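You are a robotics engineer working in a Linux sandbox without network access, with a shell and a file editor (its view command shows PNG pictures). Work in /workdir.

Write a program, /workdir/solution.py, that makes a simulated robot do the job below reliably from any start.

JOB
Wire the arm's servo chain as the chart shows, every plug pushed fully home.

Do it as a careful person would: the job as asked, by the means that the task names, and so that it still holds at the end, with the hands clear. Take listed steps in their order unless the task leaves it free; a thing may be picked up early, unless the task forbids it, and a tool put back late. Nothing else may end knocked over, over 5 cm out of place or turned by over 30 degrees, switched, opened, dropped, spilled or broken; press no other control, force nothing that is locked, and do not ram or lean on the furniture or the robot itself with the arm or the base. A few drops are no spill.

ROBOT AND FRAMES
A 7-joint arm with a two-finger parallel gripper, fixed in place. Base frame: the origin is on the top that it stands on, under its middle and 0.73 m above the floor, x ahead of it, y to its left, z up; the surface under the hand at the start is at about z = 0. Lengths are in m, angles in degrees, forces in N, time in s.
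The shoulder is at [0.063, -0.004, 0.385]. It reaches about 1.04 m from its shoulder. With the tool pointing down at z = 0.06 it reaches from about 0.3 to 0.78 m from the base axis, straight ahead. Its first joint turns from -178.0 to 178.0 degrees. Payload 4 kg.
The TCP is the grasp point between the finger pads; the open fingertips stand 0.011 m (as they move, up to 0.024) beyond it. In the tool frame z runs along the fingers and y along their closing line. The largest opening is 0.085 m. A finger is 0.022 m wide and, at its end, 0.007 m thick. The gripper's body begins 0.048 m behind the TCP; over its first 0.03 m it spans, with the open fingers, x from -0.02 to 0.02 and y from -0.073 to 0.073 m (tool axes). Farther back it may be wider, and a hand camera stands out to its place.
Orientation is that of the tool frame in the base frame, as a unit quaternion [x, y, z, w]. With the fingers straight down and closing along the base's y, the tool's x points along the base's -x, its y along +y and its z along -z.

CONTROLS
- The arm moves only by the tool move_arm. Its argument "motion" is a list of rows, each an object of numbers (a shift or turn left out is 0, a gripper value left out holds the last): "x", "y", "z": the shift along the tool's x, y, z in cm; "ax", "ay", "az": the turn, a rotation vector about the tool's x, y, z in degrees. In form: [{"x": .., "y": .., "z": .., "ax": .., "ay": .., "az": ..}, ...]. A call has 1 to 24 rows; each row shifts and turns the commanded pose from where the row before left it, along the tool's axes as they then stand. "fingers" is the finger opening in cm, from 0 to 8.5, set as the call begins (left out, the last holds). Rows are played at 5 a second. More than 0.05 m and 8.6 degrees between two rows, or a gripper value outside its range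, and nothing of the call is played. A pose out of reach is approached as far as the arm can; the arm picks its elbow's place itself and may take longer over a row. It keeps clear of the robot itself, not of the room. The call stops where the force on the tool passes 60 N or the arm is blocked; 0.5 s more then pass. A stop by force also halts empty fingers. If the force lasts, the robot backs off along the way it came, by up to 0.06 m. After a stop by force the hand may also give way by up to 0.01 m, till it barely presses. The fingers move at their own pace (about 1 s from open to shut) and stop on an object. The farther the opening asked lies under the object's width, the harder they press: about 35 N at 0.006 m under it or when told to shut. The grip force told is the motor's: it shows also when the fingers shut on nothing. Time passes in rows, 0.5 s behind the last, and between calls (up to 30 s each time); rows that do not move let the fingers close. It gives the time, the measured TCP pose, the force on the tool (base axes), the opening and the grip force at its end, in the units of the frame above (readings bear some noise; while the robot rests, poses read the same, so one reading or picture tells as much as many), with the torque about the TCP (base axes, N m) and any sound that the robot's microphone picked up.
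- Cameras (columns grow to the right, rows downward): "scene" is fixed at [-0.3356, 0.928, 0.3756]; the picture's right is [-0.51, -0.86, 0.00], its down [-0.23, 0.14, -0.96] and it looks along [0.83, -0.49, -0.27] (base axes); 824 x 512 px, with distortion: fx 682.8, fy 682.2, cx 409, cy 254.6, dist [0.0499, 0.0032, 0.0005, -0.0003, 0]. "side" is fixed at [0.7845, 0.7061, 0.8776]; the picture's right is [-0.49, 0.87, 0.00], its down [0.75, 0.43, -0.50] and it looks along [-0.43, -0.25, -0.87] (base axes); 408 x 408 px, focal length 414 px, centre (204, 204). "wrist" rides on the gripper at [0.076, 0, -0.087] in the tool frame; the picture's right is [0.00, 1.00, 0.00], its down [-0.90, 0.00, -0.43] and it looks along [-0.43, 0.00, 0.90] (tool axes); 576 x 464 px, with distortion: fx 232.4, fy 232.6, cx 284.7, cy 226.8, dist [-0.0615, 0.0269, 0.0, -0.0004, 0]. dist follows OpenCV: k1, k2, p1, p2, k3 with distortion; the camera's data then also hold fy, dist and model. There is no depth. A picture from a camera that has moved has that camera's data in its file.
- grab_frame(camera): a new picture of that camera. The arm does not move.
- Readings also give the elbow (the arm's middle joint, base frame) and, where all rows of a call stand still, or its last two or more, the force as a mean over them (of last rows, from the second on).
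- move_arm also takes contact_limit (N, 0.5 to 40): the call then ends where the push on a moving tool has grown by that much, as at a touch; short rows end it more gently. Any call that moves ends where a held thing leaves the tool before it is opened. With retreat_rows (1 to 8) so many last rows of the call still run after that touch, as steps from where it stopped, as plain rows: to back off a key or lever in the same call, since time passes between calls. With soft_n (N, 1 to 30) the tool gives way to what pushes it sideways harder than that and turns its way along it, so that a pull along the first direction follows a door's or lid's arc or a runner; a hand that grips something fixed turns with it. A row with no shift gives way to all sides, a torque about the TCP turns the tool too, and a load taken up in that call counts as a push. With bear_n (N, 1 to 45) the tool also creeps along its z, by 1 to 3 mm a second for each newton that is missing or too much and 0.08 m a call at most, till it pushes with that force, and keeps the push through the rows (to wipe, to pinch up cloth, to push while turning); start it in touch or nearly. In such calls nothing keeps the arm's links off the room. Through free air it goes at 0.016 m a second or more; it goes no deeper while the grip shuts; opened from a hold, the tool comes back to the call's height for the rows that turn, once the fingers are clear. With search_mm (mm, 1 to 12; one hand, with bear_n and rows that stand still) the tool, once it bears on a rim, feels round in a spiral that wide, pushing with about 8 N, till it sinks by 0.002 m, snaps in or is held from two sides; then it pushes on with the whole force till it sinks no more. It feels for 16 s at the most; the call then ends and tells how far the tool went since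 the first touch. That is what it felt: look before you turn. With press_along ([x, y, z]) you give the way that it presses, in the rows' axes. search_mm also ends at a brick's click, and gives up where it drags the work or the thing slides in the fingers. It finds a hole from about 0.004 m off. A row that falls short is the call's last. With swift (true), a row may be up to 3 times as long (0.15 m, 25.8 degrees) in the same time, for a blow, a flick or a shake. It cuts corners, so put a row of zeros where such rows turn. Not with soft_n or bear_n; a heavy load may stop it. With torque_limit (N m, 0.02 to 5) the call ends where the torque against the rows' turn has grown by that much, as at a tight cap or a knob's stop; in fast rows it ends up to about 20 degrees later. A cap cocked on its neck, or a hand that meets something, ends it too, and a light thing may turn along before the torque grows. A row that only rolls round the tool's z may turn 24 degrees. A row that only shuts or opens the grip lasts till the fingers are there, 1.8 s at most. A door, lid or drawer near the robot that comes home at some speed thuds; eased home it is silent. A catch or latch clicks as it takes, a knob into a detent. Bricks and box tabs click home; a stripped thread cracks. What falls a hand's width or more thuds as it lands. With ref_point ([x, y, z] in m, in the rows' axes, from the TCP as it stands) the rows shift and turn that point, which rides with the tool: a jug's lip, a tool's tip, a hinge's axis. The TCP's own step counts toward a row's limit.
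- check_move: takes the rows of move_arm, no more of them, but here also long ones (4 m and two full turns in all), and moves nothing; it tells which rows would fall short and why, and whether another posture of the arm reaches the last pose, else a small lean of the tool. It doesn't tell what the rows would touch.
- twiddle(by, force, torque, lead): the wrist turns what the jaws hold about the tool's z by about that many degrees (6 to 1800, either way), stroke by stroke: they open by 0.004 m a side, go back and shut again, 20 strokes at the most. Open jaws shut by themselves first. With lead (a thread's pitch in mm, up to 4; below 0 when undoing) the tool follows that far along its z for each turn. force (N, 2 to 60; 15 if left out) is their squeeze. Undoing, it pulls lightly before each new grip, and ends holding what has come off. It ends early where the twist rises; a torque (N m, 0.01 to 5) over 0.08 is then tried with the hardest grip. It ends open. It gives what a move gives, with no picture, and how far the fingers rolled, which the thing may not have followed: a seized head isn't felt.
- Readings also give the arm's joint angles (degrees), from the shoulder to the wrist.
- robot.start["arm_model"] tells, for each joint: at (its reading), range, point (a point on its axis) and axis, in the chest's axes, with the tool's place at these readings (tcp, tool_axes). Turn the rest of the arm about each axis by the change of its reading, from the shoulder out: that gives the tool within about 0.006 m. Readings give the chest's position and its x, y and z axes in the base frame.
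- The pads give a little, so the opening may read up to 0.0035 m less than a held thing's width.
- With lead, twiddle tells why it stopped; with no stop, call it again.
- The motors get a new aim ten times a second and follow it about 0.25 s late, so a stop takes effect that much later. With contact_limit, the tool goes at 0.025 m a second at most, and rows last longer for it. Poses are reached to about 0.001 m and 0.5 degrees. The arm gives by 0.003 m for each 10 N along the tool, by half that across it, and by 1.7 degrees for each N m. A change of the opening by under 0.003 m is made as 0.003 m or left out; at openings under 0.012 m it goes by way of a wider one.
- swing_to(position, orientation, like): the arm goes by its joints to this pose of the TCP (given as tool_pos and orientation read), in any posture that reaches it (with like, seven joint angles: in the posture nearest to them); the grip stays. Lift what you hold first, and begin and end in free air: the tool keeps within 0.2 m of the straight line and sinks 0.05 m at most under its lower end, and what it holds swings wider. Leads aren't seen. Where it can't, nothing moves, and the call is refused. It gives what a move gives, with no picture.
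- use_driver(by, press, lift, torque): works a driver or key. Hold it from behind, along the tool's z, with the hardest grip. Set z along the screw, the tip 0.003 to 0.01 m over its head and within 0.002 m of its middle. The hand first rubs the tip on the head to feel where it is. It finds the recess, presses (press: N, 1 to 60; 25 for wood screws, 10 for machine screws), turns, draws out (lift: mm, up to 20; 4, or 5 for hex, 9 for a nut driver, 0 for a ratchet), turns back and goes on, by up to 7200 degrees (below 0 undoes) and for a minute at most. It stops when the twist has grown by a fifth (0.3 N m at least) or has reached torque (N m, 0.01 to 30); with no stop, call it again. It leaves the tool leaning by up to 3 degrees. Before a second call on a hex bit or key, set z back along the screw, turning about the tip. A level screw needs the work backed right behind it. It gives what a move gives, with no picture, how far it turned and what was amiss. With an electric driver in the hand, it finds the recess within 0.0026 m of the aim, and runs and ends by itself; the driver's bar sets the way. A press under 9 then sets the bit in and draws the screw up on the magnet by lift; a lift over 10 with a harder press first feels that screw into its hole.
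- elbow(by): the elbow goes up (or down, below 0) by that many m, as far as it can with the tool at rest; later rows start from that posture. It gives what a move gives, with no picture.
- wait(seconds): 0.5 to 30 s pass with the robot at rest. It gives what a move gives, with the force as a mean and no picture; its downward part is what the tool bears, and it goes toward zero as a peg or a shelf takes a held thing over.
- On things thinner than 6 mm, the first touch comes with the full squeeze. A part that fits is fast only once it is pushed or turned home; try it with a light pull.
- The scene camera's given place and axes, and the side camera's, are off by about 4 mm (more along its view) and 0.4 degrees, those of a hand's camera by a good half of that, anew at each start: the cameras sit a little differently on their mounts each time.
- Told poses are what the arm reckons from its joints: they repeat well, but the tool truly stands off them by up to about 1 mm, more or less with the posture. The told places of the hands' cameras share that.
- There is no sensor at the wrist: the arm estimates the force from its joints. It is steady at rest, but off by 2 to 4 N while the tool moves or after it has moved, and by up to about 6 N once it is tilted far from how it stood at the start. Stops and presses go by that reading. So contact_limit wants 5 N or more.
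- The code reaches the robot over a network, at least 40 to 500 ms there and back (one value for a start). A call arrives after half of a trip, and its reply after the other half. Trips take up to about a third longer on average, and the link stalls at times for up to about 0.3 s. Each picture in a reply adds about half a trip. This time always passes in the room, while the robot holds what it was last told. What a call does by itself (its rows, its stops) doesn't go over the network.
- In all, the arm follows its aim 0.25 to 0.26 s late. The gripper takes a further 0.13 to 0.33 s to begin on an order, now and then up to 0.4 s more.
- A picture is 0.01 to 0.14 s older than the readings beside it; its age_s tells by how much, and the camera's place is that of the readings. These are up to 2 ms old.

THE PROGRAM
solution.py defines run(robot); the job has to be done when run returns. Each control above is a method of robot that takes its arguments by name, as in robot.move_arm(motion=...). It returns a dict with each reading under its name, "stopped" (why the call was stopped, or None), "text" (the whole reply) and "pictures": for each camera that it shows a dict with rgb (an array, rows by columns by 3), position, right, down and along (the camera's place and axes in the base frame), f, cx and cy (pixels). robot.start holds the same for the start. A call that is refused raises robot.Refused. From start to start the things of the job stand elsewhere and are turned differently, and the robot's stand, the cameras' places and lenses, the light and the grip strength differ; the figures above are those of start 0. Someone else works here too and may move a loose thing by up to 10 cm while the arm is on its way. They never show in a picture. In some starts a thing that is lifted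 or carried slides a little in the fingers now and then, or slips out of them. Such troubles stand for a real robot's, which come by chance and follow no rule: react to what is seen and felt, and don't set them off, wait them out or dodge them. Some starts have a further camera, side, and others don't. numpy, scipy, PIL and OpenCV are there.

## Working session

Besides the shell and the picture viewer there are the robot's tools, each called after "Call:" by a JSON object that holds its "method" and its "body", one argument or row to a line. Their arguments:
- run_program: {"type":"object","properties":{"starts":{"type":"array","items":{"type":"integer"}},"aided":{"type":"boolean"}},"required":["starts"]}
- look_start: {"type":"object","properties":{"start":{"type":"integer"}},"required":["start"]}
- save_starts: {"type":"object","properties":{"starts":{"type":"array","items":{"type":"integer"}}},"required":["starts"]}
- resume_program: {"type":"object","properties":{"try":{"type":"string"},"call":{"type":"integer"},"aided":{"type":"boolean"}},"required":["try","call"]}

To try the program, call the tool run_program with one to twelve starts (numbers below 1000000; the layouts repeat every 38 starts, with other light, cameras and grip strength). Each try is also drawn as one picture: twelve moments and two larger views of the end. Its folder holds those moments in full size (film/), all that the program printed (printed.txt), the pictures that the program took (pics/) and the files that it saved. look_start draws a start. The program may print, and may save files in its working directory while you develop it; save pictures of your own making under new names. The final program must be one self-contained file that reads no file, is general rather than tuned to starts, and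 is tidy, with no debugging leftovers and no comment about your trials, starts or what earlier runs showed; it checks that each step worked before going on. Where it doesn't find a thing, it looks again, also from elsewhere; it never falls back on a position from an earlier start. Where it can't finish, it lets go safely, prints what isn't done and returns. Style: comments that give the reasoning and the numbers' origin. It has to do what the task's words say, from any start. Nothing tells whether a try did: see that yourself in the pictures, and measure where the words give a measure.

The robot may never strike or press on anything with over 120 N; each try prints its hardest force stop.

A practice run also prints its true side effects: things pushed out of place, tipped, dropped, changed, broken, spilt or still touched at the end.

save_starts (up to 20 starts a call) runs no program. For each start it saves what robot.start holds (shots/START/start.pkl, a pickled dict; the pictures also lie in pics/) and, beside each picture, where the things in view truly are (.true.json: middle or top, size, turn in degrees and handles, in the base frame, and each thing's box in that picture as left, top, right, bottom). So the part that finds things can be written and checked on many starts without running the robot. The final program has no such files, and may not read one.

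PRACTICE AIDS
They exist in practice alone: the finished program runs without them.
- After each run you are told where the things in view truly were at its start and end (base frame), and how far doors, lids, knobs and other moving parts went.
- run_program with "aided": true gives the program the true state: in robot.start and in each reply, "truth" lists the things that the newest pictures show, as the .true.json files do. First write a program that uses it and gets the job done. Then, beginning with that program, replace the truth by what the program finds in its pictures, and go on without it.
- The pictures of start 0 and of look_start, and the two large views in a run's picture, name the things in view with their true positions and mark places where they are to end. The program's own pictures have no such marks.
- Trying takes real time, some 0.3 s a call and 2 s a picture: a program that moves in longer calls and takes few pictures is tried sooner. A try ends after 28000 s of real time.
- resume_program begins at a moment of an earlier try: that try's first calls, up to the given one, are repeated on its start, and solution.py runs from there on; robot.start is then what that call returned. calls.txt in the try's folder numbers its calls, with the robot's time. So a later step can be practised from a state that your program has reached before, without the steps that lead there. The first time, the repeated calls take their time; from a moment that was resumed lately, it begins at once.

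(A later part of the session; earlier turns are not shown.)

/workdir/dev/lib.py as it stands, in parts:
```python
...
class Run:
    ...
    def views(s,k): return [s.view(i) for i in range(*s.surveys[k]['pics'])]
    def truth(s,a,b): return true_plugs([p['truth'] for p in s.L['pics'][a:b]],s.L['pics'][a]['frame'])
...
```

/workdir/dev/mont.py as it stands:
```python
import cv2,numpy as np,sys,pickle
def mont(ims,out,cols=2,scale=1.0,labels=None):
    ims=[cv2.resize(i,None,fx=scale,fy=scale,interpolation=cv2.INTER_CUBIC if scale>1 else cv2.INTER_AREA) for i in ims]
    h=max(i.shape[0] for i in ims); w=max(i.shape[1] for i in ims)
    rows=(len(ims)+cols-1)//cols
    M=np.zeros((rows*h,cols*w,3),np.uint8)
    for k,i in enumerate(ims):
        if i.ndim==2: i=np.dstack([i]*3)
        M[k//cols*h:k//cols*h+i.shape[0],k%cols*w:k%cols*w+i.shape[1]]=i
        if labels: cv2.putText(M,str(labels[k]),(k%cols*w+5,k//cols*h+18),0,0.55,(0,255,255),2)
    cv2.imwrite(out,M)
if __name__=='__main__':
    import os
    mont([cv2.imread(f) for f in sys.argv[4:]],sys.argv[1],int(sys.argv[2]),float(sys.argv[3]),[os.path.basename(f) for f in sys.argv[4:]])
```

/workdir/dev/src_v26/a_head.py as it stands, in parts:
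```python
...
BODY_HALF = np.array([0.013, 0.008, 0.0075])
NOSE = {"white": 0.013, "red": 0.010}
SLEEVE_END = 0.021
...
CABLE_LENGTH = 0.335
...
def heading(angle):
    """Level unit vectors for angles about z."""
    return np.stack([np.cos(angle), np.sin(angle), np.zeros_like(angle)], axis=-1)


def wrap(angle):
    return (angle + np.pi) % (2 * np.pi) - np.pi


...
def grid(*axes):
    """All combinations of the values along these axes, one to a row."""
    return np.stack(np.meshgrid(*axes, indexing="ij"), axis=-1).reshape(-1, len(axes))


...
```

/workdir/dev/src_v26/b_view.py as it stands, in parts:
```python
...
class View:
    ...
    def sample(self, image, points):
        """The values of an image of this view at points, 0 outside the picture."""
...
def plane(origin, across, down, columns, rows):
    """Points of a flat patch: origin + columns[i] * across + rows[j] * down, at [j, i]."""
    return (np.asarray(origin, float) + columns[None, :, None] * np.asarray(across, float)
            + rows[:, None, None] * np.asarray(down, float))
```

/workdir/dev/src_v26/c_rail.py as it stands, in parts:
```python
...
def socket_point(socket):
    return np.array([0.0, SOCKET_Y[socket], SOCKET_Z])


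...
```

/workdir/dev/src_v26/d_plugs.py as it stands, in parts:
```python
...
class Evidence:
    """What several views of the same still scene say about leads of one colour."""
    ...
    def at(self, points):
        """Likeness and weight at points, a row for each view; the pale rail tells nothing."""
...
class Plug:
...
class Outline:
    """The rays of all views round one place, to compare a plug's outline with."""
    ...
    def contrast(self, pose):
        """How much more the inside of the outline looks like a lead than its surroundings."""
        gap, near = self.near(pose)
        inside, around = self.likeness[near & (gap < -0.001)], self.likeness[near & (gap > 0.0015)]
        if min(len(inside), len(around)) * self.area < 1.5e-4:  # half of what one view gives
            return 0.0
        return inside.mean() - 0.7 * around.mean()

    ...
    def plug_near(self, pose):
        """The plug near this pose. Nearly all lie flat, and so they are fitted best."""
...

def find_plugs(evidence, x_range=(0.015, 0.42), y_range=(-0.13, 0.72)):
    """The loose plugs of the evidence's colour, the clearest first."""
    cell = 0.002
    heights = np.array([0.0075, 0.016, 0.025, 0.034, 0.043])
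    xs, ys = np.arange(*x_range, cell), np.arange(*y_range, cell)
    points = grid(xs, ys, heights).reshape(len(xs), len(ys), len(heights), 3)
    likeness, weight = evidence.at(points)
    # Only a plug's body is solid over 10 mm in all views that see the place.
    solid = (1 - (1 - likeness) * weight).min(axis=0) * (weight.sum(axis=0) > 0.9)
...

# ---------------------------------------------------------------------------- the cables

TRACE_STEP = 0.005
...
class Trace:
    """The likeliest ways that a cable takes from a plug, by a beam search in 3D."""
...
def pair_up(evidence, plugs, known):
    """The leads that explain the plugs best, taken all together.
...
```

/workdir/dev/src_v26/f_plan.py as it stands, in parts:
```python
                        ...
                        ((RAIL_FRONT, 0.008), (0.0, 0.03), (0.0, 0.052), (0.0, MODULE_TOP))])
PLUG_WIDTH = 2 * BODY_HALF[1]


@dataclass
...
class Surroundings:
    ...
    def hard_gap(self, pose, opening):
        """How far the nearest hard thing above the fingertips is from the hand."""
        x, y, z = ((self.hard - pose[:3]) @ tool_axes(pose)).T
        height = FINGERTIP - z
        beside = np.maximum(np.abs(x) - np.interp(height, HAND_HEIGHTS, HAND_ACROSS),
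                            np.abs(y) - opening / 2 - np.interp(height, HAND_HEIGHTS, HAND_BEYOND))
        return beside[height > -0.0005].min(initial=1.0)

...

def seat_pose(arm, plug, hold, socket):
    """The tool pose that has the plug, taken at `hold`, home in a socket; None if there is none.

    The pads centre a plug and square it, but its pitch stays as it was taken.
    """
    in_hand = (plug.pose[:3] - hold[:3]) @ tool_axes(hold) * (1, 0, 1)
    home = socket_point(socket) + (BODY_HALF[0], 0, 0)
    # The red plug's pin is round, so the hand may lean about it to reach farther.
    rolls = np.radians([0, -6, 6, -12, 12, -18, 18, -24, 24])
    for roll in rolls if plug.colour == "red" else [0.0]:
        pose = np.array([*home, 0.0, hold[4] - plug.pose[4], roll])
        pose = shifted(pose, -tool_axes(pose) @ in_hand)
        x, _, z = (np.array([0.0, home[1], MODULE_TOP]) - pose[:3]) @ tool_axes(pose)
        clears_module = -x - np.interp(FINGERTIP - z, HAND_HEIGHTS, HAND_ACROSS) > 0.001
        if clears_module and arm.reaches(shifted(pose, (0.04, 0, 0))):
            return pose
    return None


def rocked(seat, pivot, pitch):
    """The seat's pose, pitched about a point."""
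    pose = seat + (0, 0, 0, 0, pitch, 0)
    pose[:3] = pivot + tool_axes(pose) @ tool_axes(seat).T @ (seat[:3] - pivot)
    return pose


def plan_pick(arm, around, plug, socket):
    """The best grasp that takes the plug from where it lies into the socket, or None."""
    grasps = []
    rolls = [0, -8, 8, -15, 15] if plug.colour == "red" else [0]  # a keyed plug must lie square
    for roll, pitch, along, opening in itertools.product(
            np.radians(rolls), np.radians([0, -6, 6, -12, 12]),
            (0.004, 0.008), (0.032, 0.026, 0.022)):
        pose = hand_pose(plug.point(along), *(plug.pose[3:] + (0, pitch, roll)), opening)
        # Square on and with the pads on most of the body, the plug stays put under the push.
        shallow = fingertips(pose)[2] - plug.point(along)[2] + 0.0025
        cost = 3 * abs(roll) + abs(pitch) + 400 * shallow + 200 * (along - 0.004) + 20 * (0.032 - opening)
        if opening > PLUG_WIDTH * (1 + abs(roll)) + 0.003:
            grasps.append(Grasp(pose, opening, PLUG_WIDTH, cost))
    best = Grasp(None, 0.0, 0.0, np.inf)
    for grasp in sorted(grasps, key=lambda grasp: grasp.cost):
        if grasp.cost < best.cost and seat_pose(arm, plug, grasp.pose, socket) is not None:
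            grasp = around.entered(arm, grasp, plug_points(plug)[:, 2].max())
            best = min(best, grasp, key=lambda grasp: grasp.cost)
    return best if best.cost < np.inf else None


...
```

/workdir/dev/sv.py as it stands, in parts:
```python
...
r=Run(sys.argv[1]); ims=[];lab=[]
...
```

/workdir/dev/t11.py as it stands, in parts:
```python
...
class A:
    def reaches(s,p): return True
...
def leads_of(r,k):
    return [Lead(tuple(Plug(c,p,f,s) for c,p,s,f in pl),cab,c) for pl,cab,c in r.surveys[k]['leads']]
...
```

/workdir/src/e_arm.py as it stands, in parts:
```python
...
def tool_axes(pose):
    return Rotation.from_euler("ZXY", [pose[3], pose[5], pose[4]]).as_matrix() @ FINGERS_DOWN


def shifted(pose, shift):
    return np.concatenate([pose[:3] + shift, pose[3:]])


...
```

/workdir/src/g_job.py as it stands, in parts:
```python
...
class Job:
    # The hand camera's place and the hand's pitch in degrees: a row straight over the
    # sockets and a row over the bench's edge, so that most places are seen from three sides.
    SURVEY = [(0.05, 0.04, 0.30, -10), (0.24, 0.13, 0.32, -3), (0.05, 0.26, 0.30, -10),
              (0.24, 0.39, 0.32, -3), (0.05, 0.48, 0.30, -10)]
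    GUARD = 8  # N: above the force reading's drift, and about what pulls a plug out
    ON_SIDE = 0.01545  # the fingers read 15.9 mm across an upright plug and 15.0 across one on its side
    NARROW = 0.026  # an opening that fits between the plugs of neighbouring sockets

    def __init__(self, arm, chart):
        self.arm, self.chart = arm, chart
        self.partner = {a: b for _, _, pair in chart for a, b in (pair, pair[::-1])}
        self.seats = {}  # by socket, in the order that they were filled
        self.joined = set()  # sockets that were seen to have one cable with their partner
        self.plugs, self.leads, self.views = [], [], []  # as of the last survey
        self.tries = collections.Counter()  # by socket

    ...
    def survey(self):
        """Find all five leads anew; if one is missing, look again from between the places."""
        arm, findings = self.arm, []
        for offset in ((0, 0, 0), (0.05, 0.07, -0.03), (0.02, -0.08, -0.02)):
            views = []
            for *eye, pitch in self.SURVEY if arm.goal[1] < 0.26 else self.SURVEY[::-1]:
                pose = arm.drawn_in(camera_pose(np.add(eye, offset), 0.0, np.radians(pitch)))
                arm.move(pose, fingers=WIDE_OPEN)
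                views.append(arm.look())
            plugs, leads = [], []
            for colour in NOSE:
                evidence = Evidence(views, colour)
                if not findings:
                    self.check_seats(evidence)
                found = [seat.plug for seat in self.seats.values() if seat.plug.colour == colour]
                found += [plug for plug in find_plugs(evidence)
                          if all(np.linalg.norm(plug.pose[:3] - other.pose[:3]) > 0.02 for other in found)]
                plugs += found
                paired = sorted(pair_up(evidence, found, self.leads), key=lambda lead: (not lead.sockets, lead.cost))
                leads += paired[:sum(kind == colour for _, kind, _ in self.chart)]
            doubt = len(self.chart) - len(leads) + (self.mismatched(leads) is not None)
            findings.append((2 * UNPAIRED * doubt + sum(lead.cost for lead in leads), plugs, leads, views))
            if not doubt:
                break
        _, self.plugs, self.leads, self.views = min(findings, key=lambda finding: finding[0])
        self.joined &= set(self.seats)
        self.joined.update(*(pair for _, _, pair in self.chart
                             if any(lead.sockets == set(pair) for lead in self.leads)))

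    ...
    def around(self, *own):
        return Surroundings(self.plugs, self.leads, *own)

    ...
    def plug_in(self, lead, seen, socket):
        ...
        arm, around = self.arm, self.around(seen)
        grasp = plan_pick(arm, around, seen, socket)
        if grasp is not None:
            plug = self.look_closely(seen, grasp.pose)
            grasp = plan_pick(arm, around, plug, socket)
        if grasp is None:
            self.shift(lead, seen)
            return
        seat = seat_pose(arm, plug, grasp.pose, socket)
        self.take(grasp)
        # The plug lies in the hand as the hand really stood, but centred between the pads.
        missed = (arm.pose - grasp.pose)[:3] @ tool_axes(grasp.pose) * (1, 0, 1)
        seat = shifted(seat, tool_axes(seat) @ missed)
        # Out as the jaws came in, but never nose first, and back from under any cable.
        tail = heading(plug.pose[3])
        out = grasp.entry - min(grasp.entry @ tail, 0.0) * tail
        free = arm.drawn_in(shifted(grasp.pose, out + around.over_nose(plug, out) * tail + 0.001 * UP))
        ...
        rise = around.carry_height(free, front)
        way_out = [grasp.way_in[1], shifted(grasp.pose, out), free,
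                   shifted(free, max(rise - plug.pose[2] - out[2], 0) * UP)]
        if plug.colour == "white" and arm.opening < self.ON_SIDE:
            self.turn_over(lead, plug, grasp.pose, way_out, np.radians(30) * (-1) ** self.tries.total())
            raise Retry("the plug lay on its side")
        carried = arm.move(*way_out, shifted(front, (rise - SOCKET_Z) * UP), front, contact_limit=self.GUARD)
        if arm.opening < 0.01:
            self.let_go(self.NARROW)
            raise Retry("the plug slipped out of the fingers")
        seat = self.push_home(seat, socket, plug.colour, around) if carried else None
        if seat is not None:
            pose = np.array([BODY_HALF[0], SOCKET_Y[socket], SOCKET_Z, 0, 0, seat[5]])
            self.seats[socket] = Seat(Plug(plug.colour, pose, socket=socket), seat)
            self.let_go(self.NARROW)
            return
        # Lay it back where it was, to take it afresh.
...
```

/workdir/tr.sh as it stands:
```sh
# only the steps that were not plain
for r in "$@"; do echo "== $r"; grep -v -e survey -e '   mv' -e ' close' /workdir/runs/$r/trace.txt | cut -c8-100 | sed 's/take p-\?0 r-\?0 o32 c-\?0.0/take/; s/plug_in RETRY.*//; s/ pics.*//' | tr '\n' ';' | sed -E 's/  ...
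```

```bash
cd /workdir; awk '/next 1<-/{f=1} f' runs/026_start28/trace.txt | cut -c1-220 | head -120
```

```text
 512.9 next 1<-(64 21 8|17)
 526.3  close (64.5 20.7 7.5|17 0 0) pics 75
 534.4  take p-6 r-8 o32 c0.5 w16.8
 542.0  pre#77 [-4 1 21 y-0 t90]
 544.7    mv (14.8 96.5 61.5|0 -6 -24) at (31.3 97.1 64.8|-0 -8 -24) F [20.7 -3.  -4.5] w 16.8  
 546.2    mv (31.3 96.5 61.5|0 -6 -24) at (32.3 96.6 62.8|-0 -6 -24) F [3.  0.1 0.3] w 16.8  
 546.2  blocked17
 553.9    mv (73.9 96.7 26.2|0 -6 -24) at (73.1 95.9 29.4|0 -6 -24) F [0.1 0.4 4.7] w 16.4  
 556.7  SQ-0.4
 556.7  sq#78 [-5 0 22 y0 t90]
 559.6    mv (14.8 96.8 60.4|-0 -6 -24) at (31.4 97.6 64.5|-0 -8 -25) F [22.2 -3.9 -3.3] w 16.4  
 561.1    mv (31.4 96.8 60.4|0 -6 -24) at (32.3 96.3 61.6|-0 -6 -24) F [3.8 1.  2.3] w 16.4  
 561.1  blocked18
 564.4    mv (14.8 96.2 64.9|0 -6 -24) at (31.0 97.4 66.1|-0 -8 -24) F [24.  -4.6 -5.8] w 16.4  
 565.9    mv (31.0 96.2 64.9|0 -6 -24) at (31.8 96.7 64.9|-0 -6 -24) F [ 7.5 -0.8 -1.2] w 16.4  
 565.9  blocked17
 569.2    mv (14.8 96.9 55.5|0 -6 -24) at (19.3 97.0 61.1|0 -6 -24) F [8.6 2.  5.2] w 16.4  
 570.8    mv (0.8 96.9 55.5|0 -4 -24) at (15.9 97.0 60.8|0 -5 -24) F [24.3 -4.1 -0.5] w 16.4  
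 571.9    mv (-5.8 96.9 55.5|0 -4 -24) at (15.8 97.0 60.7|0 -5 -24) F [31.5 -3.5 -2.1] w 16.4  
 573.0    mv (-10.1 96.9 55.5|0 -4 -24) at (15.8 97.0 60.7|0 -5 -24) F [38.3 -9.  -7.3] w 16.4  ['heard: snap']
 574.9    mv (15.8 96.9 55.5|0 -6 -24) at (15.8 97.0 60.7|-0 -5 -24) F [8.6 2.8 6.8] w 16.0  
 574.9  home
 576.6    mv (15.8 96.9 55.5|0 -6 -24) at (15.8 92.8 62.6|-0 -5 -25) F [ 4.1 -3.2 -2.5] w 25.2  
 576.6    mv (15.8 96.9 55.5|0 -6 -24) at (15.8 92.8 62.6|-0 -5 -25) F [ 4.1 -3.2 -2.5] w 25.2  
 577.8  !stop3
 577.8    mv (15.7 93.2 63.9|-0 -5 -25) at (15.7 93.2 63.9|-0 -5 -25) F [ 2.4  0.6 -1.3] w 25.6 stopped in row 1: the force on the tool changed by as much as was asked; the commanded pose now lies on the row's line, as f
 579.1  !stop3
 579.1    mv (16.0 93.6 64.0|-0 -5 -25) at (16.0 93.6 64.0|-0 -5 -25) F [-0.3 -0.   3.1] w 25.6 stopped in row 1: the force on the tool changed by as much as was asked; the commanded pose now lies on the row's line, as f
 600.2 survey 9 pics 79 84 cpu 9 q3=-14 costs [7, 7, 8, 8, 8] [[3, 6], [4, 7], [2, 5], [8, 9], [1]] gaps 6:0.0/0.90 3:0.0/0.86 4:0.0/0.92 7:0.0/0.93 5:0.0/0.92 2:0.0/0.82 8:0.0/0.93 9:0.0/0.89 1:2.0/0.93
 600.2 next 0<-(76 -24 8|34)
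 615.2  close (75.9 -24.0 7.5|33 0 0) pics 84
 623.4  take p-15 r-15 o43 c1.3 w17.2
 639.4  shifted to (38.6 17.2 180.5|9 -15 -15)
 650.6 survey 10 pics 86 91 cpu 9 q3=-18 costs [8, 8, 8, 8, 9] [[3, 6], [4, 7], [2, 5], [8, 9], [1]] gaps 6:0.0/0.90 3:0.0/0.87 4:0.0/0.92 7:0.0/0.93 5:0.0/0.92 2:0.0/0.79 8:0.0/0.93 9:0.0/0.89 1:2.0/0.94
 650.6 next 0<-(60 30 8|26)
 665.2  close (60.2 29.6 7.5|26 0 0) pics 91
 674.4  take p0 r-8 o26 c0.5 w16.8
 678.9  pre#93 [-5 0 21 y-0 t90]
 681.8    mv (17.8 6.0 62.5|-0 0 -18) at (24.3 7.2 61.9|0 -1 -18) F [ 9.1 -2.7 -3.5] w 16.4  
 682.9    mv (10.5 6.0 62.5|0 2 -18) at (22.0 7.2 61.8|0 0 -18) F [14.4 -4.6 -6.8] w 16.4  
 684.0    mv (3.5 6.0 62.5|0 2 -18) at (17.5 7.0 62.0|0 0 -18) F [16.2 -5.4 -7.5] w 16.4  ['heard: snap']
 685.3    mv (17.5 6.0 62.5|0 -0 -18) at (17.5 6.7 62.1|-0 0 -18) F [1.2 1.6 2.2] w 16.4  
 685.3  home
 704.6 survey 11 pics 94 99 cpu 9 q3=-21 costs [7, 8, 8, 9, 9] [[3, 6], [2, 5], [4, 7], [8, 9], [0, 1]] gaps 6:0.0/0.91 3:0.0/0.86 4:0.0/0.92 7:0.0/0.93 5:0.0/0.92 2:0.0/0.83 8:0.0/0.92 9:0.0/0.89 1:2.0/0.94 0:0.0/0.92
 721.7  !stop2
 721.7    mv (15.2 100.4 74.8|0 -6 -24) at (15.2 100.4 74.8|0 -6 -24) F [0.8 0.3 1.5] w 25.6 stopped in row 2: the force on the tool changed by as much as was asked; the commanded pose now lies on the row's line, as far 
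 729.8 take RETRY the fingers did not close on the lead alone pics 99 99
 729.8 push_again RETRY the fingers did not close on the lead alone pics 99 99
 741.5 survey 12 pics 99 104 cpu 9 q3=-17 costs [7, 8, 8, 8, 9] [[4, 7], [3, 6], [8, 9], [2, 5], [0, 1]] gaps 6:0.0/0.90 3:0.0/0.88 4:0.0/0.92 7:0.0/0.93 5:0.0/0.92 2:0.0/0.83 8:0.0/0.93 9:0.0/0.88 1:2.0/0.94 0:0.0/0.93
 762.8  take p0 r0 o26 c0.3 w16.0
 764.1    mv (7.3 122.0 63.0|0 0 0) at (15.0 122.7 62.1|0 -1 -0) F [11.6 -0.4  0. ] w 16.0  
 765.2    mv (1.0 122.0 63.0|0 2 0) at (15.0 123.0 62.0|0 -0 -0) F [19.9 -3.2 -2.6] w 16.0  
 766.1    mv (-2.9 122.0 63.0|0 2 0) at (15.0 123.3 62.1|1 -1 -1) F [24.1 -5.3 -3.7] w 16.0  
 767.0    mv (-6.8 122.0 63.0|0 2 0) at (14.8 123.3 62.2|1 -1 -1) F [29.8 -6.7 -5.7] w 16.0  
 767.9    mv (-8.8 122.0 63.0|0 3 0) at (14.9 123.2 62.1|1 -1 -1) F [32.1 -7.2 -6.2] w 16.0  
 769.6    mv (14.9 122.0 63.0|0 0 0) at (15.3 122.8 61.9|-0 -0 0) F [1.8 0.6 1.2] w 16.0  
 769.6  stuck-2
 776.7  AGAIN2 g0.0
 784.9  take p0 r0 o26 c0.2 w16.0
 786.2    mv (7.3 196.0 62.9|0 0 -0) at (15.7 196.5 62.9|0 -1 0) F [10.  -0.2 -1. ] w 16.0  
 787.3    mv (1.5 196.0 62.9|0 2 0) at (15.9 196.7 62.7|0 -1 -0) F [17.5 -2.1 -3.2] w 16.0  
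 788.4    mv (-2.5 196.0 62.9|0 2 0) at (15.9 196.8 62.6|1 -0 -0) F [22.6 -3.4 -4.7] w 16.0  
 789.3    mv (-5.8 196.0 62.9|0 2 0) at (15.8 197.0 62.7|1 -1 -0) F [27.4 -4.4 -5.8] w 16.0  
 790.2    mv (-7.8 196.0 62.9|0 3 0) at (15.7 197.1 62.7|1 -1 -1) F [30.8 -6.  -6.5] w 16.0  
 791.9    mv (15.7 196.0 62.9|0 0 0) at (16.0 196.4 62.5|-0 -0 0) F [ 0.5  1.2 -1.5] w 16.0  
 791.9  stuck-1
 799.2  AGAIN3 g0.0
 807.2  take p0 r0 o26 c0.1 w16.0
 808.5    mv (8.9 230.0 63.2|-0 -0 0) at (17.2 231.0 63.3|1 -1 -0) F [10.7  0.4 -0.6] w 16.0  
 809.4    mv (6.0 230.0 63.2|0 2 0) at (17.5 230.8 62.9|0 0 -0) F [16.4 -0.8 -1.5] w 16.0  
 810.3    mv (3.6 230.0 63.2|0 2 0) at (17.4 230.9 62.9|0 -0 -0) F [18.7 -1.  -1.4] w 16.0  
 811.2    mv (0.0 230.0 63.2|0 2 0) at (17.4 231.2 62.9|1 -0 -1) F [24.3 -2.1 -3.2] w 16.0  
 812.1    mv (-1.7 230.0 63.2|0 3 0) at (17.3 231.3 63.0|1 -0 -0) F [25.7 -1.9 -3.7] w 16.0  
 813.6    mv (17.3 230.0 63.2|0 -0 0) at (17.5 230.8 62.9|0 -0 -0) F [-1.   3.4  0.2] w 16.0  
 813.6  stuck-1
 820.7  AGAIN4 g0.0
 828.9  take p0 r0 o26 c0.2 w16.0
 830.2    mv (7.8 298.0 63.4|0 -0 -0) at (16.4 298.9 63.3|0 -1 -0) F [12.2  0.1 -0.7] w 16.0  
 831.1    mv (3.8 298.0 63.4|0 2 0) at (16.5 299.0 63.0|0 -0 -0) F [19.4 -0.8 -1.6] w 16.0  
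 832.0    mv (1.4 298.0 63.4|0 2 0) at (16.6 299.1 63.0|0 -0 -0) F [21.4 -1.  -3.2] w 16.0  
 832.9    mv (-2.4 298.0 63.4|0 2 0) at (16.5 299.0 63.0|1 -0 -0) F [25.5 -1.7 -5.9] w 16.0  
 833.8    mv (-5.5 298.0 63.4|0 3 0) at (16.5 299.1 63.1|1 -0 -0) F [29.8 -0.9 -8.1] w 16.0  
 835.5    mv (16.5 298.0 63.4|0 0 0) at (16.7 298.7 62.9|0 -0 0) F [ 2.1  2.5 -0.3] w 16.0  
 835.5  stuck-0
 842.6  AGAIN5 g0.0
 850.6  take p0 r0 o26 c0.1 w16.0
 851.9    mv (8.3 332.0 63.1|0 0 -0) at (16.7 332.7 63.8|0 -1 -0) F [12.4  3.  -0.5] w 16.0  
 853.0    mv (3.5 332.0 63.1|0 2 0) at (16.8 332.9 63.7|0 -0 -0) F [19.9  1.9 -1.6] w 16.0  
 853.9    mv (0.5 332.0 63.1|0 2 0) at (16.9 332.9 63.6|0 -0 -0) F [22.6  0.4 -1.3] w 16.0  
 854.8    mv (-3.4 332.0 63.1|0 2 0) at (16.7 333.0 63.7|0 -0 -0) F [29.9  0.4 -3.1] w 16.0  
 855.7    mv (-4.8 332.0 63.1|0 3 0) at (16.7 333.0 63.7|1 -0 -1) F [32.  -0.2 -4.4] w 16.0  
 857.4    mv (16.7 332.0 63.1|0 0 0) at (16.9 332.7 63.5|0 0 -0) F [ 2.2  3.6 -1.6] w 16.0  
 857.4  stuck-1
 864.5  AGAIN6 g0.0
 872.7  take p0 r0 o26 c0.2 w16.0
 874.0    mv (8.2 400.0 62.9|-0 -0 0) at (16.5 400.6 63.6|0 -1 0) F [13.7  4.8  0.3] w 16.0  
 875.1    mv (4.1 400.0 62.9|0 2 0) at (16.7 400.5 63.4|0 -0 -0) F [17.2  5.5  0.5] w 16.0  
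 876.2    mv (-1.0 400.0 62.9|0 2 0) at (16.5 400.9 63.6|1 -1 -0) F [25.6  3.8 -0.8] w 16.0  
 877.1    mv (-3.0 400.0 62.9|0 2 0) at (16.5 400.9 63.5|1 -0 -0) F [27.9  4.1 -3.1] w 16.0  
 878.0    mv (-5.6 400.0 62.9|0 3 0) at (16.4 401.0 63.7|1 -1 -0) F [30.2  3.1 -3.3] w 16.0  
 879.7    mv (16.4 400.0 62.9|0 0 0) at (16.8 400.6 63.3|0 -0 -0) F [ 2.7  2.4 -1.7] w 16.0  
 879.7  stuck-1
 886.8  AGAIN7 g0.0
 894.8  take p0 r0 o26 c0.2 w16.0
 896.1    mv (8.0 434.0 62.8|-0 -0 0) at (16.5 434.6 63.9|0 -1 -0) F [13.3  1.6  0.3] w 16.0  
 897.0    mv (5.0 434.0 62.8|0 2 0) at (16.8 434.6 63.5|0 -0 -0) F [17.3  2.6 -0.4] w 16.0  
 897.9    mv (1.4 434.0 62.8|0 2 0) at (16.7 434.7 63.6|0 -0 -0) F [21.8  3.3 -1.2] w 16.0  
 898.9    mv (-2.0 434.0 62.8|0 2 0) at (16.7 434.8 63.7|0 -1 -0) F [26.7  2.7 -3.1] w 16.0  
 899.8    mv (-3.9 434.0 62.8|0 3 0) at (16.7 434.8 63.7|0 -1 -0) F [28.1  2.3 -4. ] w 16.0  
 901.5    mv (16.7 434.0 62.8|0 0 0) at (16.9 434.5 63.5|-0 -0 0) F [0.8 4.2 0.2] w 16.0  
 901.5  stuck-0
 908.5  AGAIN8 g0.0
 916.7  take p0 r0 o26 c0.2 w16.0
 918.0    mv (7.8 502.0 62.8|-0 0 0) at (16.6 502.5 63.2|0 -1 -0) F [13.1  3.1  1. ] w 16.0  
 919.1    mv (3.2 502.0 62.8|0 2 0) at (16.6 502.6 63.0|1 -1 0) F [20.3  2.9 -2.2] w 16.0  
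 920.0    mv (0.1 502.0 62.8|0 2 0) at (16.8 502.6 62.9|0 -0 -0) F [23.3  3.6 -3.9] w 16.0  
 921.0    mv (-3.8 502.0 62.8|0 2 0) at (16.6 502.6 63.1|1 -1 0) F [27.9  3.3 -6.6] w 16.0  
 921.9    mv (-6.5 502.0 62.8|0 3 0) at (16.6 502.6 63.1|0 -1 -0) F [28.6  3.3 -6.8] w 16.0  
 923.6    mv (16.6 502.0 62.8|0 0 0) at (16.9 502.4 62.7|0 -0 0) F [ 2.8  2.1 -0.2] w 16.0  
 923.6  stuck-0
```

```bash
cd /workdir; python - <<'EOF'
p='src/f_plan.py'; s=open(p).read()
old=s[s.index("def seat_pose"):s.index("def rocked")]
new='''def seat_pose(arm, around, plug, hold, socket):
    """The tool pose that has the plug, taken at `hold`, home in a socket; None if there is none.

    The pads centre a plug and square it, but its pitch stays as it was taken.
    """
    in_hand = (plug.pose[:3] - hold[:3]) @ tool_axes(hold) * (1, 0, 1)
    home = socket_point(socket) + (BODY_HALF[0], 0, 0)
    # The red plug's pin is round, so the hand may lean about it to reach farther.
    rolls = np.radians([0, -6, 6, -12, 12, -18, 18, -24, 24])
    for roll in rolls if plug.colour == "red" else [0.0]:
        pose = np.array([*home, 0.0, hold[4] - plug.pose[4], roll])
        pose = shifted(pose, -tool_axes(pose) @ in_hand)
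        if arm.reaches(shifted(pose, (0.04, 0, 0))):
            return pose if around.hard_gap(pose, NARROW) > 0.001 else None
    return None


'''
s=s.replace(old,new)
s=s.replace("seat_pose(arm, plug, grasp.pose, socket) is not None","seat_pose(arm, around, plug, grasp.pose, socket) is not None")
s=s.replace("PLUG_WIDTH = 2 * BODY_HALF[1]\n","PLUG_WIDTH = 2 * BODY_HALF[1]\nNARROW = 0.026  # an opening that fits between the plugs of neighbouring sockets\n")
open(p,'w').write(s)
p='src/g_job.py'; s=open(p).read()
s=s.replace("    NARROW = 0.026  # an opening that fits between the plugs of neighbouring sockets\n","").replace("self.NARROW","NARROW")
s=s.replace("seat_pose(arm, plug, grasp.pose, socket)","seat_pose(arm, around, plug, grasp.pose, socket)")
open(p,'w').write(s)
EOF
sh mk.sh; cd dev; cat t11.py; cat lib.py; python sv.py 026_start29 s0 s2 s4 s6; sh ../tr.sh 026_start29 2>/dev/null
```

```text
from lib import *
class A:
    def reaches(s,p): return True
    def overreach(s,p): return -1
def leads_of(r,k):
    return [Lead(tuple(Plug(c,p,f,s) for c,p,s,f in pl),cab,c) for pl,cab,c in r.surveys[k]['leads']]
if __name__=='__main__':
  for name,ks in (('012_start0',(4,5)),('012_start1',(3,4,6,7,8)),('012_start4',(3,5,7))):
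    r=Run(name)
    for k in ks:
        leads=leads_of(r,k)
        for l in leads:
            for p in l.plugs:
                if p.socket is None and p.pose[1]<0.33:
                    t=time.time(); ar=Surroundings(leads,l,p); g=plan_pick(A(),ar,p,3)
                    print(name,k,np.round(p.pose[:3]*1e3),round(np.degrees(p.pose[3])),None if g is None else ('c%.2f o%.0f'%(g.cost,g.opening*1e3),np.round(np.degrees(g.pose[4:]-p.pose[4:])),np.round(turn_z(-g.pose[3])@g.entry*1e3)),'%.1fs'%(time.time()-t))
import glob,sys,pickle,time,json
sys.path.insert(0,'/workdir/dev')
from mont import mont
_src=''.join(open(f).read() for f in sorted(glob.glob('/workdir/src/[a-y]_*.py')))
open('/workdir/dev/sol.py','w').write(_src)
import sol
from sol import *
def true_plugs(truths,frame):
    out={}
    for t in truths:
        if not t: continue
        for th in (t if isinstance(t,list) else t['things']):
            if th['name'] in('bus plug','power plug'):
                c=seen_from(frame,np.array([th['centre']]))[0]; yaw=wrap(np.radians(th['yaw']-90)-frame[2])
                c=c+heading(yaw)*(0.0025 if th['name']=='bus plug' else 0.001)
                out[tuple(th['centre'])]=('white' if th['name']=='bus plug' else 'red',c,yaw,th['tilt'],th['size'],th['foot_top_z'])
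    return list(out.values())
def draw_plug(im,v,pose,col=(0,0,255),sc=1,off=(0,0)):
    p=Plug('white',pose); c=grid([-1,1],[-1,1],[-1,1])
    px=((v.project(pose[:3]+(c*BODY_HALF)@p.axes.T)-off+0.5)*sc-0.5)
    if np.abs(px).max()>5000: return
    for i,j in itertools.combinations(range(8),2):
        if np.abs(c[i]-c[j]).sum()==2: cv2.line(im,tuple((px[i]*16).astype(int)),tuple((px[j]*16).astype(int)),col,1,cv2.LINE_AA,4)
def crop(v,c,half=24,sc=5,img=None):
    o=np.round(v.project(c)).astype(int)-half
    src=np.clip(v.rgb[...,::-1],0,255) if img is None else np.dstack([img]*3)*255
    src=cv2.copyMakeBorder(src.astype(np.uint8),200,200,200,200,0)
    o=np.clip(o,-200,500)
    return cv2.resize(src[o[1]+200:o[1]+200+2*half,o[0]+200:o[0]+200+2*half],None,fx=sc,fy=sc,interpolation=cv2.INTER_CUBIC),o
import os
class Run:
    def __init__(s,name):
        s.d=f'/workdir/runs/{name}'; s.L=pickle.load(open(s.d+'/log.pkl','rb'))
        s.files=[f for f in sorted(glob.glob(s.d+'/pics/*_wrist.png'),key=lambda f:int(os.path.basename(f).split('_')[0])) if not os.path.basename(f).startswith('000')]
        s.surveys=[e for e in s.L['ev'] if e['kind']=='survey']
    def pic(s,i): return dict(s.L['pics'][i],rgb=cv2.imread(s.files[i])[...,::-1].copy())
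    def view(s,i,on_hand=True):
        p=s.pic(i); return View(p,p['frame'],p['mount'],on_hand)
    def views(s,k): return [s.view(i) for i in range(*s.surveys[k]['pics'])]
    def truth(s,a,b): return true_plugs([p['truth'] for p in s.L['pics'][a:b]],s.L['pics'][a]['frame'])
    def drawn(s,k,which=2,lines=True):
        v=s.views(k)[which]; im=v.rgb[...,::-1].astype(np.uint8).copy()
        cols=[(0,255,255),(255,0,0),(255,0,255),(0,140,255),(255,255,0),(0,255,0)]
        for (pl,cab,c),col in zip(s.surveys[k]['leads'] if lines else [],cols):
            for q in v.project(cab[::2]):
                if abs(q).max()<2000: cv2.circle(im,tuple(np.round(q).astype(int)),1,col,-1)
        return im
== 026_start29

1<-(112 176 8|-10); take p0 r0 o32 c0.8 w15.9 e40,-0,0; !stop5;;
0<-(183 23 8|49); take p0 r-15 o26 c1.2 w17.0; pre#84 [-5 -0 24]; home; re2L4;next_move RETRY a lead was not found; re2L4;next_move RETRY a lead was not found; re2L4;next_move RETRY a lead was not found; re2L4;next_move RETRY a lead was not found; re2L4;next_move RETRY a lead was not found; re2L4;next_move RETRY a lead was not f
```

View /workdir/m.png

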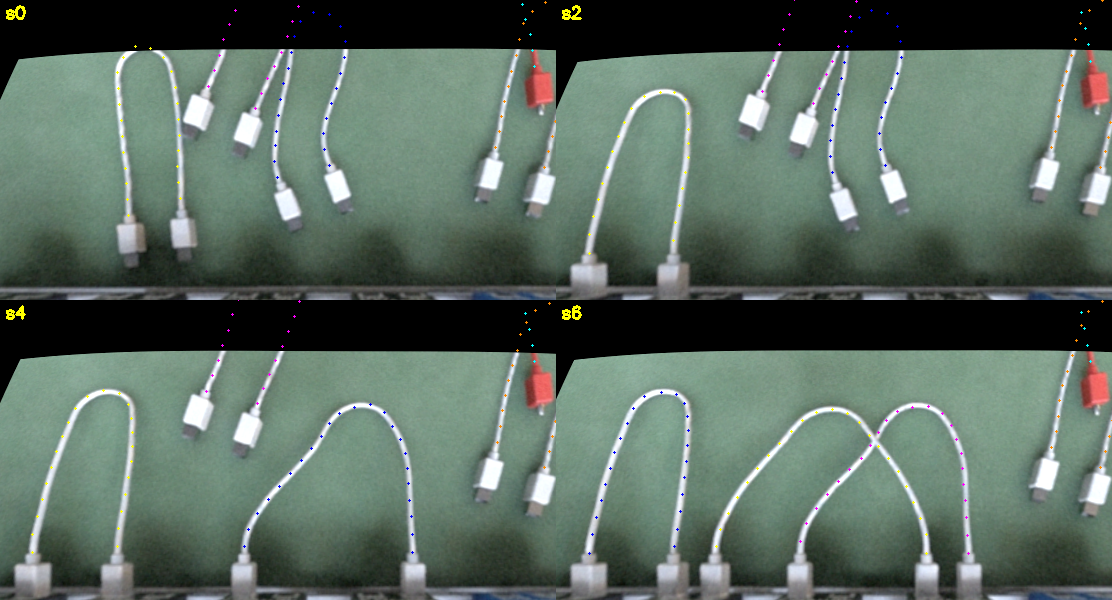

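```bash
cd /workdir/dev; cat sv.py; cat > top.py <<'EOF'
from lib import *
# python top.py RUN k1 k2 ... : full-bench top views of surveys (rail at the bottom, y grows to the left)
def top(r,k,px=0.0009,z=0.01,lines=True):
    vs=r.views(k)[:5]
    xs=np.arange(0.36,-0.02,-px); ys=np.arange(0.66,-0.10,-px)
    P=plane((0,0,z),(0,1,0),(1,0,0),ys,xs)
    best=np.full(P.shape[:2],9.); im=np.zeros(P.shape[:2]+(3,),np.float32)
    for v in vs:
        d=np.linalg.norm(P[...,:2]-(v.position[:2]-(0.05,0)),axis=-1)+9*(v.sample(v.clear,P)<0.99)
        m=d<best; im[m]=v.sample(v.rgb,P)[m]; best[m]=d[m]
    im=np.ascontiguousarray(np.clip(im[...,::-1],0,255).astype(np.uint8))
    cols=[(0,255,255),(255,0,0),(255,0,255),(0,140,255),(255,255,0),(0,255,0)]
    for (pl,cab,c),col in zip(r.surveys[k]['leads'] if lines else [],cols):
        for q in cab[::2]: cv2.circle(im,(int((0.66-q[1])/px),int((0.36-q[0])/px)),1,col,-1)
    cv2.putText(im,'s%d'%k,(5,20),0,0.6,(0,255,255),2)
    return im
if __name__=='__main__':
    ims=[];r=None
    for a in sys.argv[1:]:
        if 'start' in a: r=Run(a)
        else: ims.append(top(r,int(a),px=0.0012))
    if len(ims)%2: ims.append(ims[0]*0)
    cv2.imwrite('/workdir/m.png',np.vstack([np.hstack(ims[i:i+2]) for i in range(0,len(ims),2)]))
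EOF
python top.py 026_start29 0 6 7 8 9 11
```

```text
from lib import *
r=Run(sys.argv[1]); ims=[];lab=[]
for a in sys.argv[2:]:
    if a[0]=='s':
        k=int(a[1:]); vs=r.views(k)[-5:]
        # top-down mosaic on the plane z=0.012 from the inner views
        P=plane((0,0,0.012),(0,-1,0),(-1,0,0),np.arange(-0.56,-0.06,0.0009),np.arange(-0.26,0.01,0.0009))
        v=min(vs,key=lambda v:np.linalg.norm(v.position[:2]-(0.05,0.3)))
        im=v.sample(v.rgb,P)[...,::-1]; im=(255*(np.clip(im/np.percentile(im,99),0,1))**0.8).astype(np.uint8).copy()
        cols=[(0,255,255),(255,0,0),(255,0,255),(0,140,255),(255,255,0),(0,255,0)]
        for (pl,cab,c),col in zip(r.surveys[k]['leads'],cols):
            q=v.position+(cab-v.position)*((v.position[2]-0.012)/(v.position[2]-cab[:,2:]))
            for x,y,_ in q[::3]: cv2.circle(im,(int((0.56-y)/0.0009),int((0.26-x)/0.0009)),1,col,-1)
        ims.append(im)
    else: ims.append(cv2.resize(r.pic(int(a))['rgb'][90:330,64:508,::-1],(556,300),interpolation=cv2.INTER_CUBIC))
    lab.append(a)
mont(ims,'/workdir/m.png',3 if len(ims)>4 or len(ims)==3 else 2,1.0,lab)
```

View /workdir/m.png

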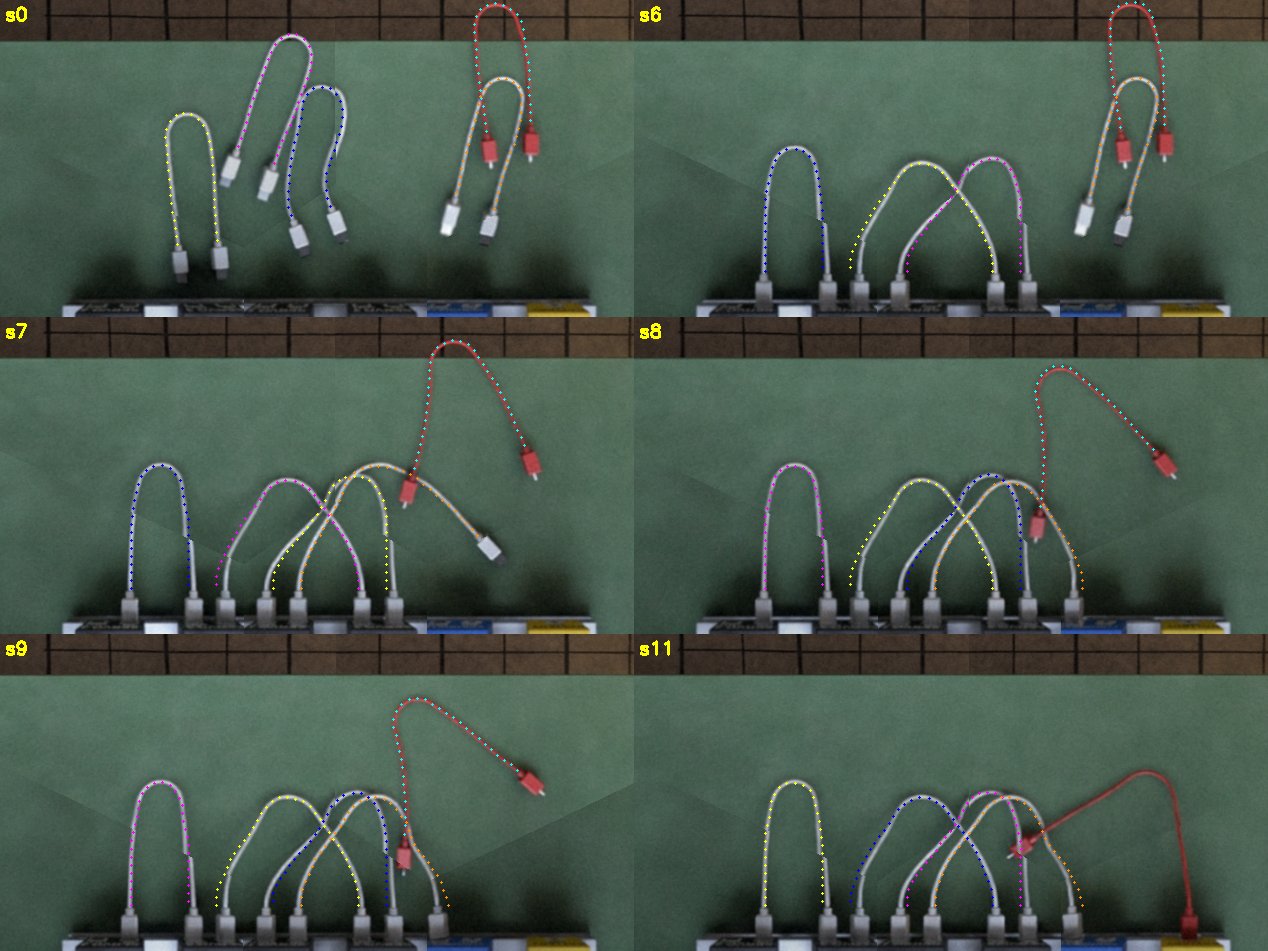

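```bash
cd /workdir/dev; cat > t30.py <<'EOF'
from lib import *
r=Run('026_start29')
for k in (9,10,11):
    a,b=r.surveys[k]['pics']
    print(k,[(np.round(c*1e3),round(np.degrees(y)),t) for col,c,y,t,*_ in r.truth(a,a+5) if col=='red'])
    ev=Evidence(r.views(k)[:5],'red')
    for p in find_plugs(ev): print('  ',np.round(p.pose[:3]*1e3),np.round(np.degrees(p.pose[3:])),p.fit)
    for col,c,y,t,*_ in r.truth(a,a+5):
        if col=='red' and c[0]>0.03:
            o=Outline(ev,c,0.0015); p=o.plug_near(np.array([*c,y,0,0])); print('   true start',np.round(p.pose[:3]*1e3),np.round(np.degrees(p.pose[3:])),p.fit, Trace(ev,p,0.06,beam=100).cost[-1].min())
EOF
python t30.py
```

```text
9 [(array([182.,  23.,   8.]), 49, 90), (array([ 94., 175.,   8.]), -3, 87)]
   [183.  23.   8.] [49.  0.  0.] 0.94435847
   [ 94. 175.   8.] [-2.  0.  0.] 0.84621835
   true start [183.  23.   8.] [48.  0.  0.] 0.94128835 0.8509442196849271
   true start [ 94. 175.   8.] [-2.  0.  0.] 0.8453427 0.808647475172824
10 [(array([14.,  0., 43.]), 0, 88), (array([106., 196.,   8.]), -54, 87)]
   [13.  0. 43.] [-9.  4. 24.] 0.9119843
   true start [106. 194.   8.] [-54.   0.   0.] 0.73809123 1.0911206258642985
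11 [(array([14.,  0., 43.]), 0, 88), (array([106., 196.,   8.]), -54, 87)]
   [13.  1. 43.] [-10.   4.  25.] 0.9167548
   true start [106. 194.   8.] [-54.   0.   0.] 0.7306203 1.415344433156732
```

```bash
cd /workdir; python - <<'EOF'
p='src/d_plugs.py'; s=open(p).read()
old=s[s.index("def find_plugs"):s.index("# ---------------------------------------------------------------------------- the cables")]
new='''def plug_at(evidence, seed):
    """The plug with its middle near this point, or None."""
    outline = Outline(evidence, seed, 0.0015)
    best = max((np.array([*seed, yaw, 0, 0]) for yaw in np.radians(np.arange(0, 180, 15))),
               key=outline.contrast)
    if outline.contrast(best) < 0.3:
        return None
    ways = [outline.plug_near(best + (0, 0, 0, turn, 0, 0)) for turn in (0, np.pi)]
    if max(plug.fit for plug in ways) < 0.55:
        return None
    # The end that a cable leaves from is the tail.
    costs = [Trace(evidence, plug, 0.06, beam=100).cost[-1].min() for plug in ways]
    plug = ways[np.argmin(np.array(costs) - 20 * np.array([plug.fit for plug in ways]))]
    return plug if min(costs) < 12 and plug.fit > 0.55 else None


def distinct(plugs):
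    """Of plugs in the same place, the one in a socket or else the clearest."""
    kept = []
    for plug in sorted(plugs, key=lambda plug: (plug.socket is None, -plug.fit)):
        if all(np.linalg.norm(plug.pose[:3] - other.pose[:3]) > (0.014 if other.socket is None else 0.02)
               for other in kept):
            kept.append(plug)
    return kept


def find_plugs(evidence, x_range=(0.015, 0.42), y_range=(-0.13, 0.72)):
    """The plugs of the evidence's colour that lie in the open."""
    cell = 0.002
    heights = np.array([0.0075, 0.016, 0.025, 0.034, 0.043])
    xs, ys = np.arange(*x_range, cell), np.arange(*y_range, cell)
    points = grid(xs, ys, heights).reshape(len(xs), len(ys), len(heights), 3)
    likeness, weight = evidence.at(points)
    # Only a plug's body is solid over 10 mm in all views that see the place.
    solid = (1 - (1 - likeness) * weight).min(axis=0) * (weight.sum(axis=0) > 0.9)
    solid = ndimage.uniform_filter(solid, (5, 5, 1))
    # More views, a wider blob and a lower place make the likelier middle.
    rank = (solid + 0.3 * ndimage.uniform_filter(solid, (5, 5, 1)) - 2 * heights
            + 0.1 * np.minimum(weight.sum(axis=0), 2))
    peaks = (solid > 0.75) & (rank == ndimage.maximum_filter(rank, (7, 7, 3)))
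    plugs = []
    for seed in points[peaks][np.argsort(-rank[peaks])][:40]:
        if all(np.linalg.norm((seed - plug.pose[:3])[:2]) > 0.012 for plug in plugs):
            plugs += filter(None, [plug_at(evidence, seed)])
    return plugs


'''
s=s.replace(old,new)
s+='''

def find_mate(evidence, plug):
    """The plug at the far end of this one's cable, or None. It may be half hidden."""
    trace = Trace(evidence, plug, CABLE_LENGTH + 2 * TRACE_STEP)
    poses = []
    for states, cost in zip(trace.states[-5:], trace.cost[-5:]):
        x, y, z, yaw, _ = states[np.argmin(cost)]
        sleeve = np.array([x, y, max(z, BODY_HALF[2]), yaw + np.pi, 0, 0])
        poses.append(shifted(sleeve, SLEEVE_END * heading(yaw)))
    outline = Outline(evidence, poses[2][:3], 0.0015)
    mate = max((outline.plug_near(pose) for pose in poses), key=lambda mate: mate.fit)
    return mate if mate.fit > 0.45 else None


def find_leads(evidence, seated, known, count):
    """The plugs of the evidence's colour, and at most `count` leads that join them."""
    plugs = distinct(seated + find_plugs(evidence))
    leads = pair_up(evidence, plugs, known)
    if len(leads) < count:
        single = [plug for plug in plugs if not any(plug in lead.plugs for lead in leads)]
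        plugs = distinct(plugs + list(filter(None, (find_mate(evidence, plug) for plug in single))))
        leads = pair_up(evidence, plugs, known)
    return plugs, sorted(leads, key=lambda lead: (not lead.sockets, lead.cost))[:count]
'''
open(p,'w').write(s)
p='src/g_job.py'; s=open(p).read()
old=s[s.index("                found = [seat.plug for seat in self.seats.values() if seat.plug.colour == colour]"):s.index("            doubt = len(self.chart)")]
new='''                seated = [seat.plug for seat in self.seats.values() if seat.plug.colour == colour]
                count = sum(kind == colour for _, kind, _ in self.chart)
                found, paired = find_leads(evidence, seated, self.leads, count)
                plugs += found
                leads += paired
'''
s=s.replace(old,new)
open(p,'w').write(s)
EOF
cd dev; cat > t31.py <<'EOF'
from lib import *
r=Run('026_start29')
for k in (10,11):
    ev=Evidence(r.views(k)[:5],'red')
    seated=[Plug(c,p,socket=s) for s,(c,p) in r.surveys[k]['seated'].items() if c=='red']
    t=time.time(); plugs,leads=find_leads(ev,seated,[],1)
    for p in plugs: print('  ',np.round(p.pose[:3]*1e3),np.round(np.degrees(p.pose[3:])),p.fit)
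    print([l.cost for l in leads],time.time()-t)
# how well does find_mate work in general
from t11 import leads_of
import random
ok=0;n=0
for name in ('026_start29','026_start8','026_start34','026_start15'):
    r=Run(name)
    for k in range(0,min(len(r.surveys),9),2):
        evs={c:Evidence(r.views(k)[:5],c) for c in NOSE}
        for l in leads_of(r,k):
            for a,b in (l.plugs,l.plugs[::-1]):
                if b.socket is None:
                    m=find_mate(evs[a.colour],a); n+=1
                    good=m is not None and np.linalg.norm(m.pose[:3]-b.pose[:3])<0.003 and abs(wrap(m.pose[3]-b.pose[3]))<0.2
                    ok+=good
                    if not good: print(name,k,np.round(b.pose[:3]*1e3),None if m is None else (np.round(m.pose[:3]*1e3),round(m.fit,2)))
print(ok,n)
EOF
python t31.py
```

```text
   [13.  0. 42.] [0. 0. 0.] 1.0
   [106. 194.   8.] [-54.   0.   0.] 0.7389568
[np.float64(8.198184221193046)] 4.2096710205078125
   [13.  0. 42.] [0. 0. 0.] 1.0
   [106. 194.   8.] [-54.   0.   0.] 0.73086363
[np.float64(8.935266387959553)] 3.7694644927978516
026_start29 0 [144. 338.   8.] None
026_start29 0 [103. 118.   8.] None
026_start29 2 [144. 338.   8.] (array([150., 338.,   8.]), np.float32(0.68))
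026_start29 2 [160. 383.   8.] None
026_start29 2 [103. 118.   8.] None
026_start29 4 [103. 118.   8.] None
026_start29 6 [103. 118.   8.] None
026_start8 0 [116. 504.   8.] (array([ 88., 360.,   8.]), np.float32(0.86))
026_start8 2 [116. 504.   8.] (array([ 89., 362.,   8.]), np.float32(0.98))
026_start34 0 [ 71. 401.   8.] None
026_start34 0 [108. 512.   8.] None
026_start34 2 [ 71. 401.   8.] None
026_start34 4 [ 71. 401.   8.] None
026_start34 6 [ 71. 401.   8.] None
026_start15 0 [136. 378.   8.] (array([ 69., 490.,   8.]), np.float32(0.9))
026_start15 0 [101.  25.   8.] None
026_start15 2 [ 70. 491.   8.] None
026_start15 2 [102.  25.   8.] None
026_start15 4 [101.  25.   8.] None
026_start15 6 [101.  24.   8.] None
026_start15 6 [81. 68.  8.] None
100 121
```

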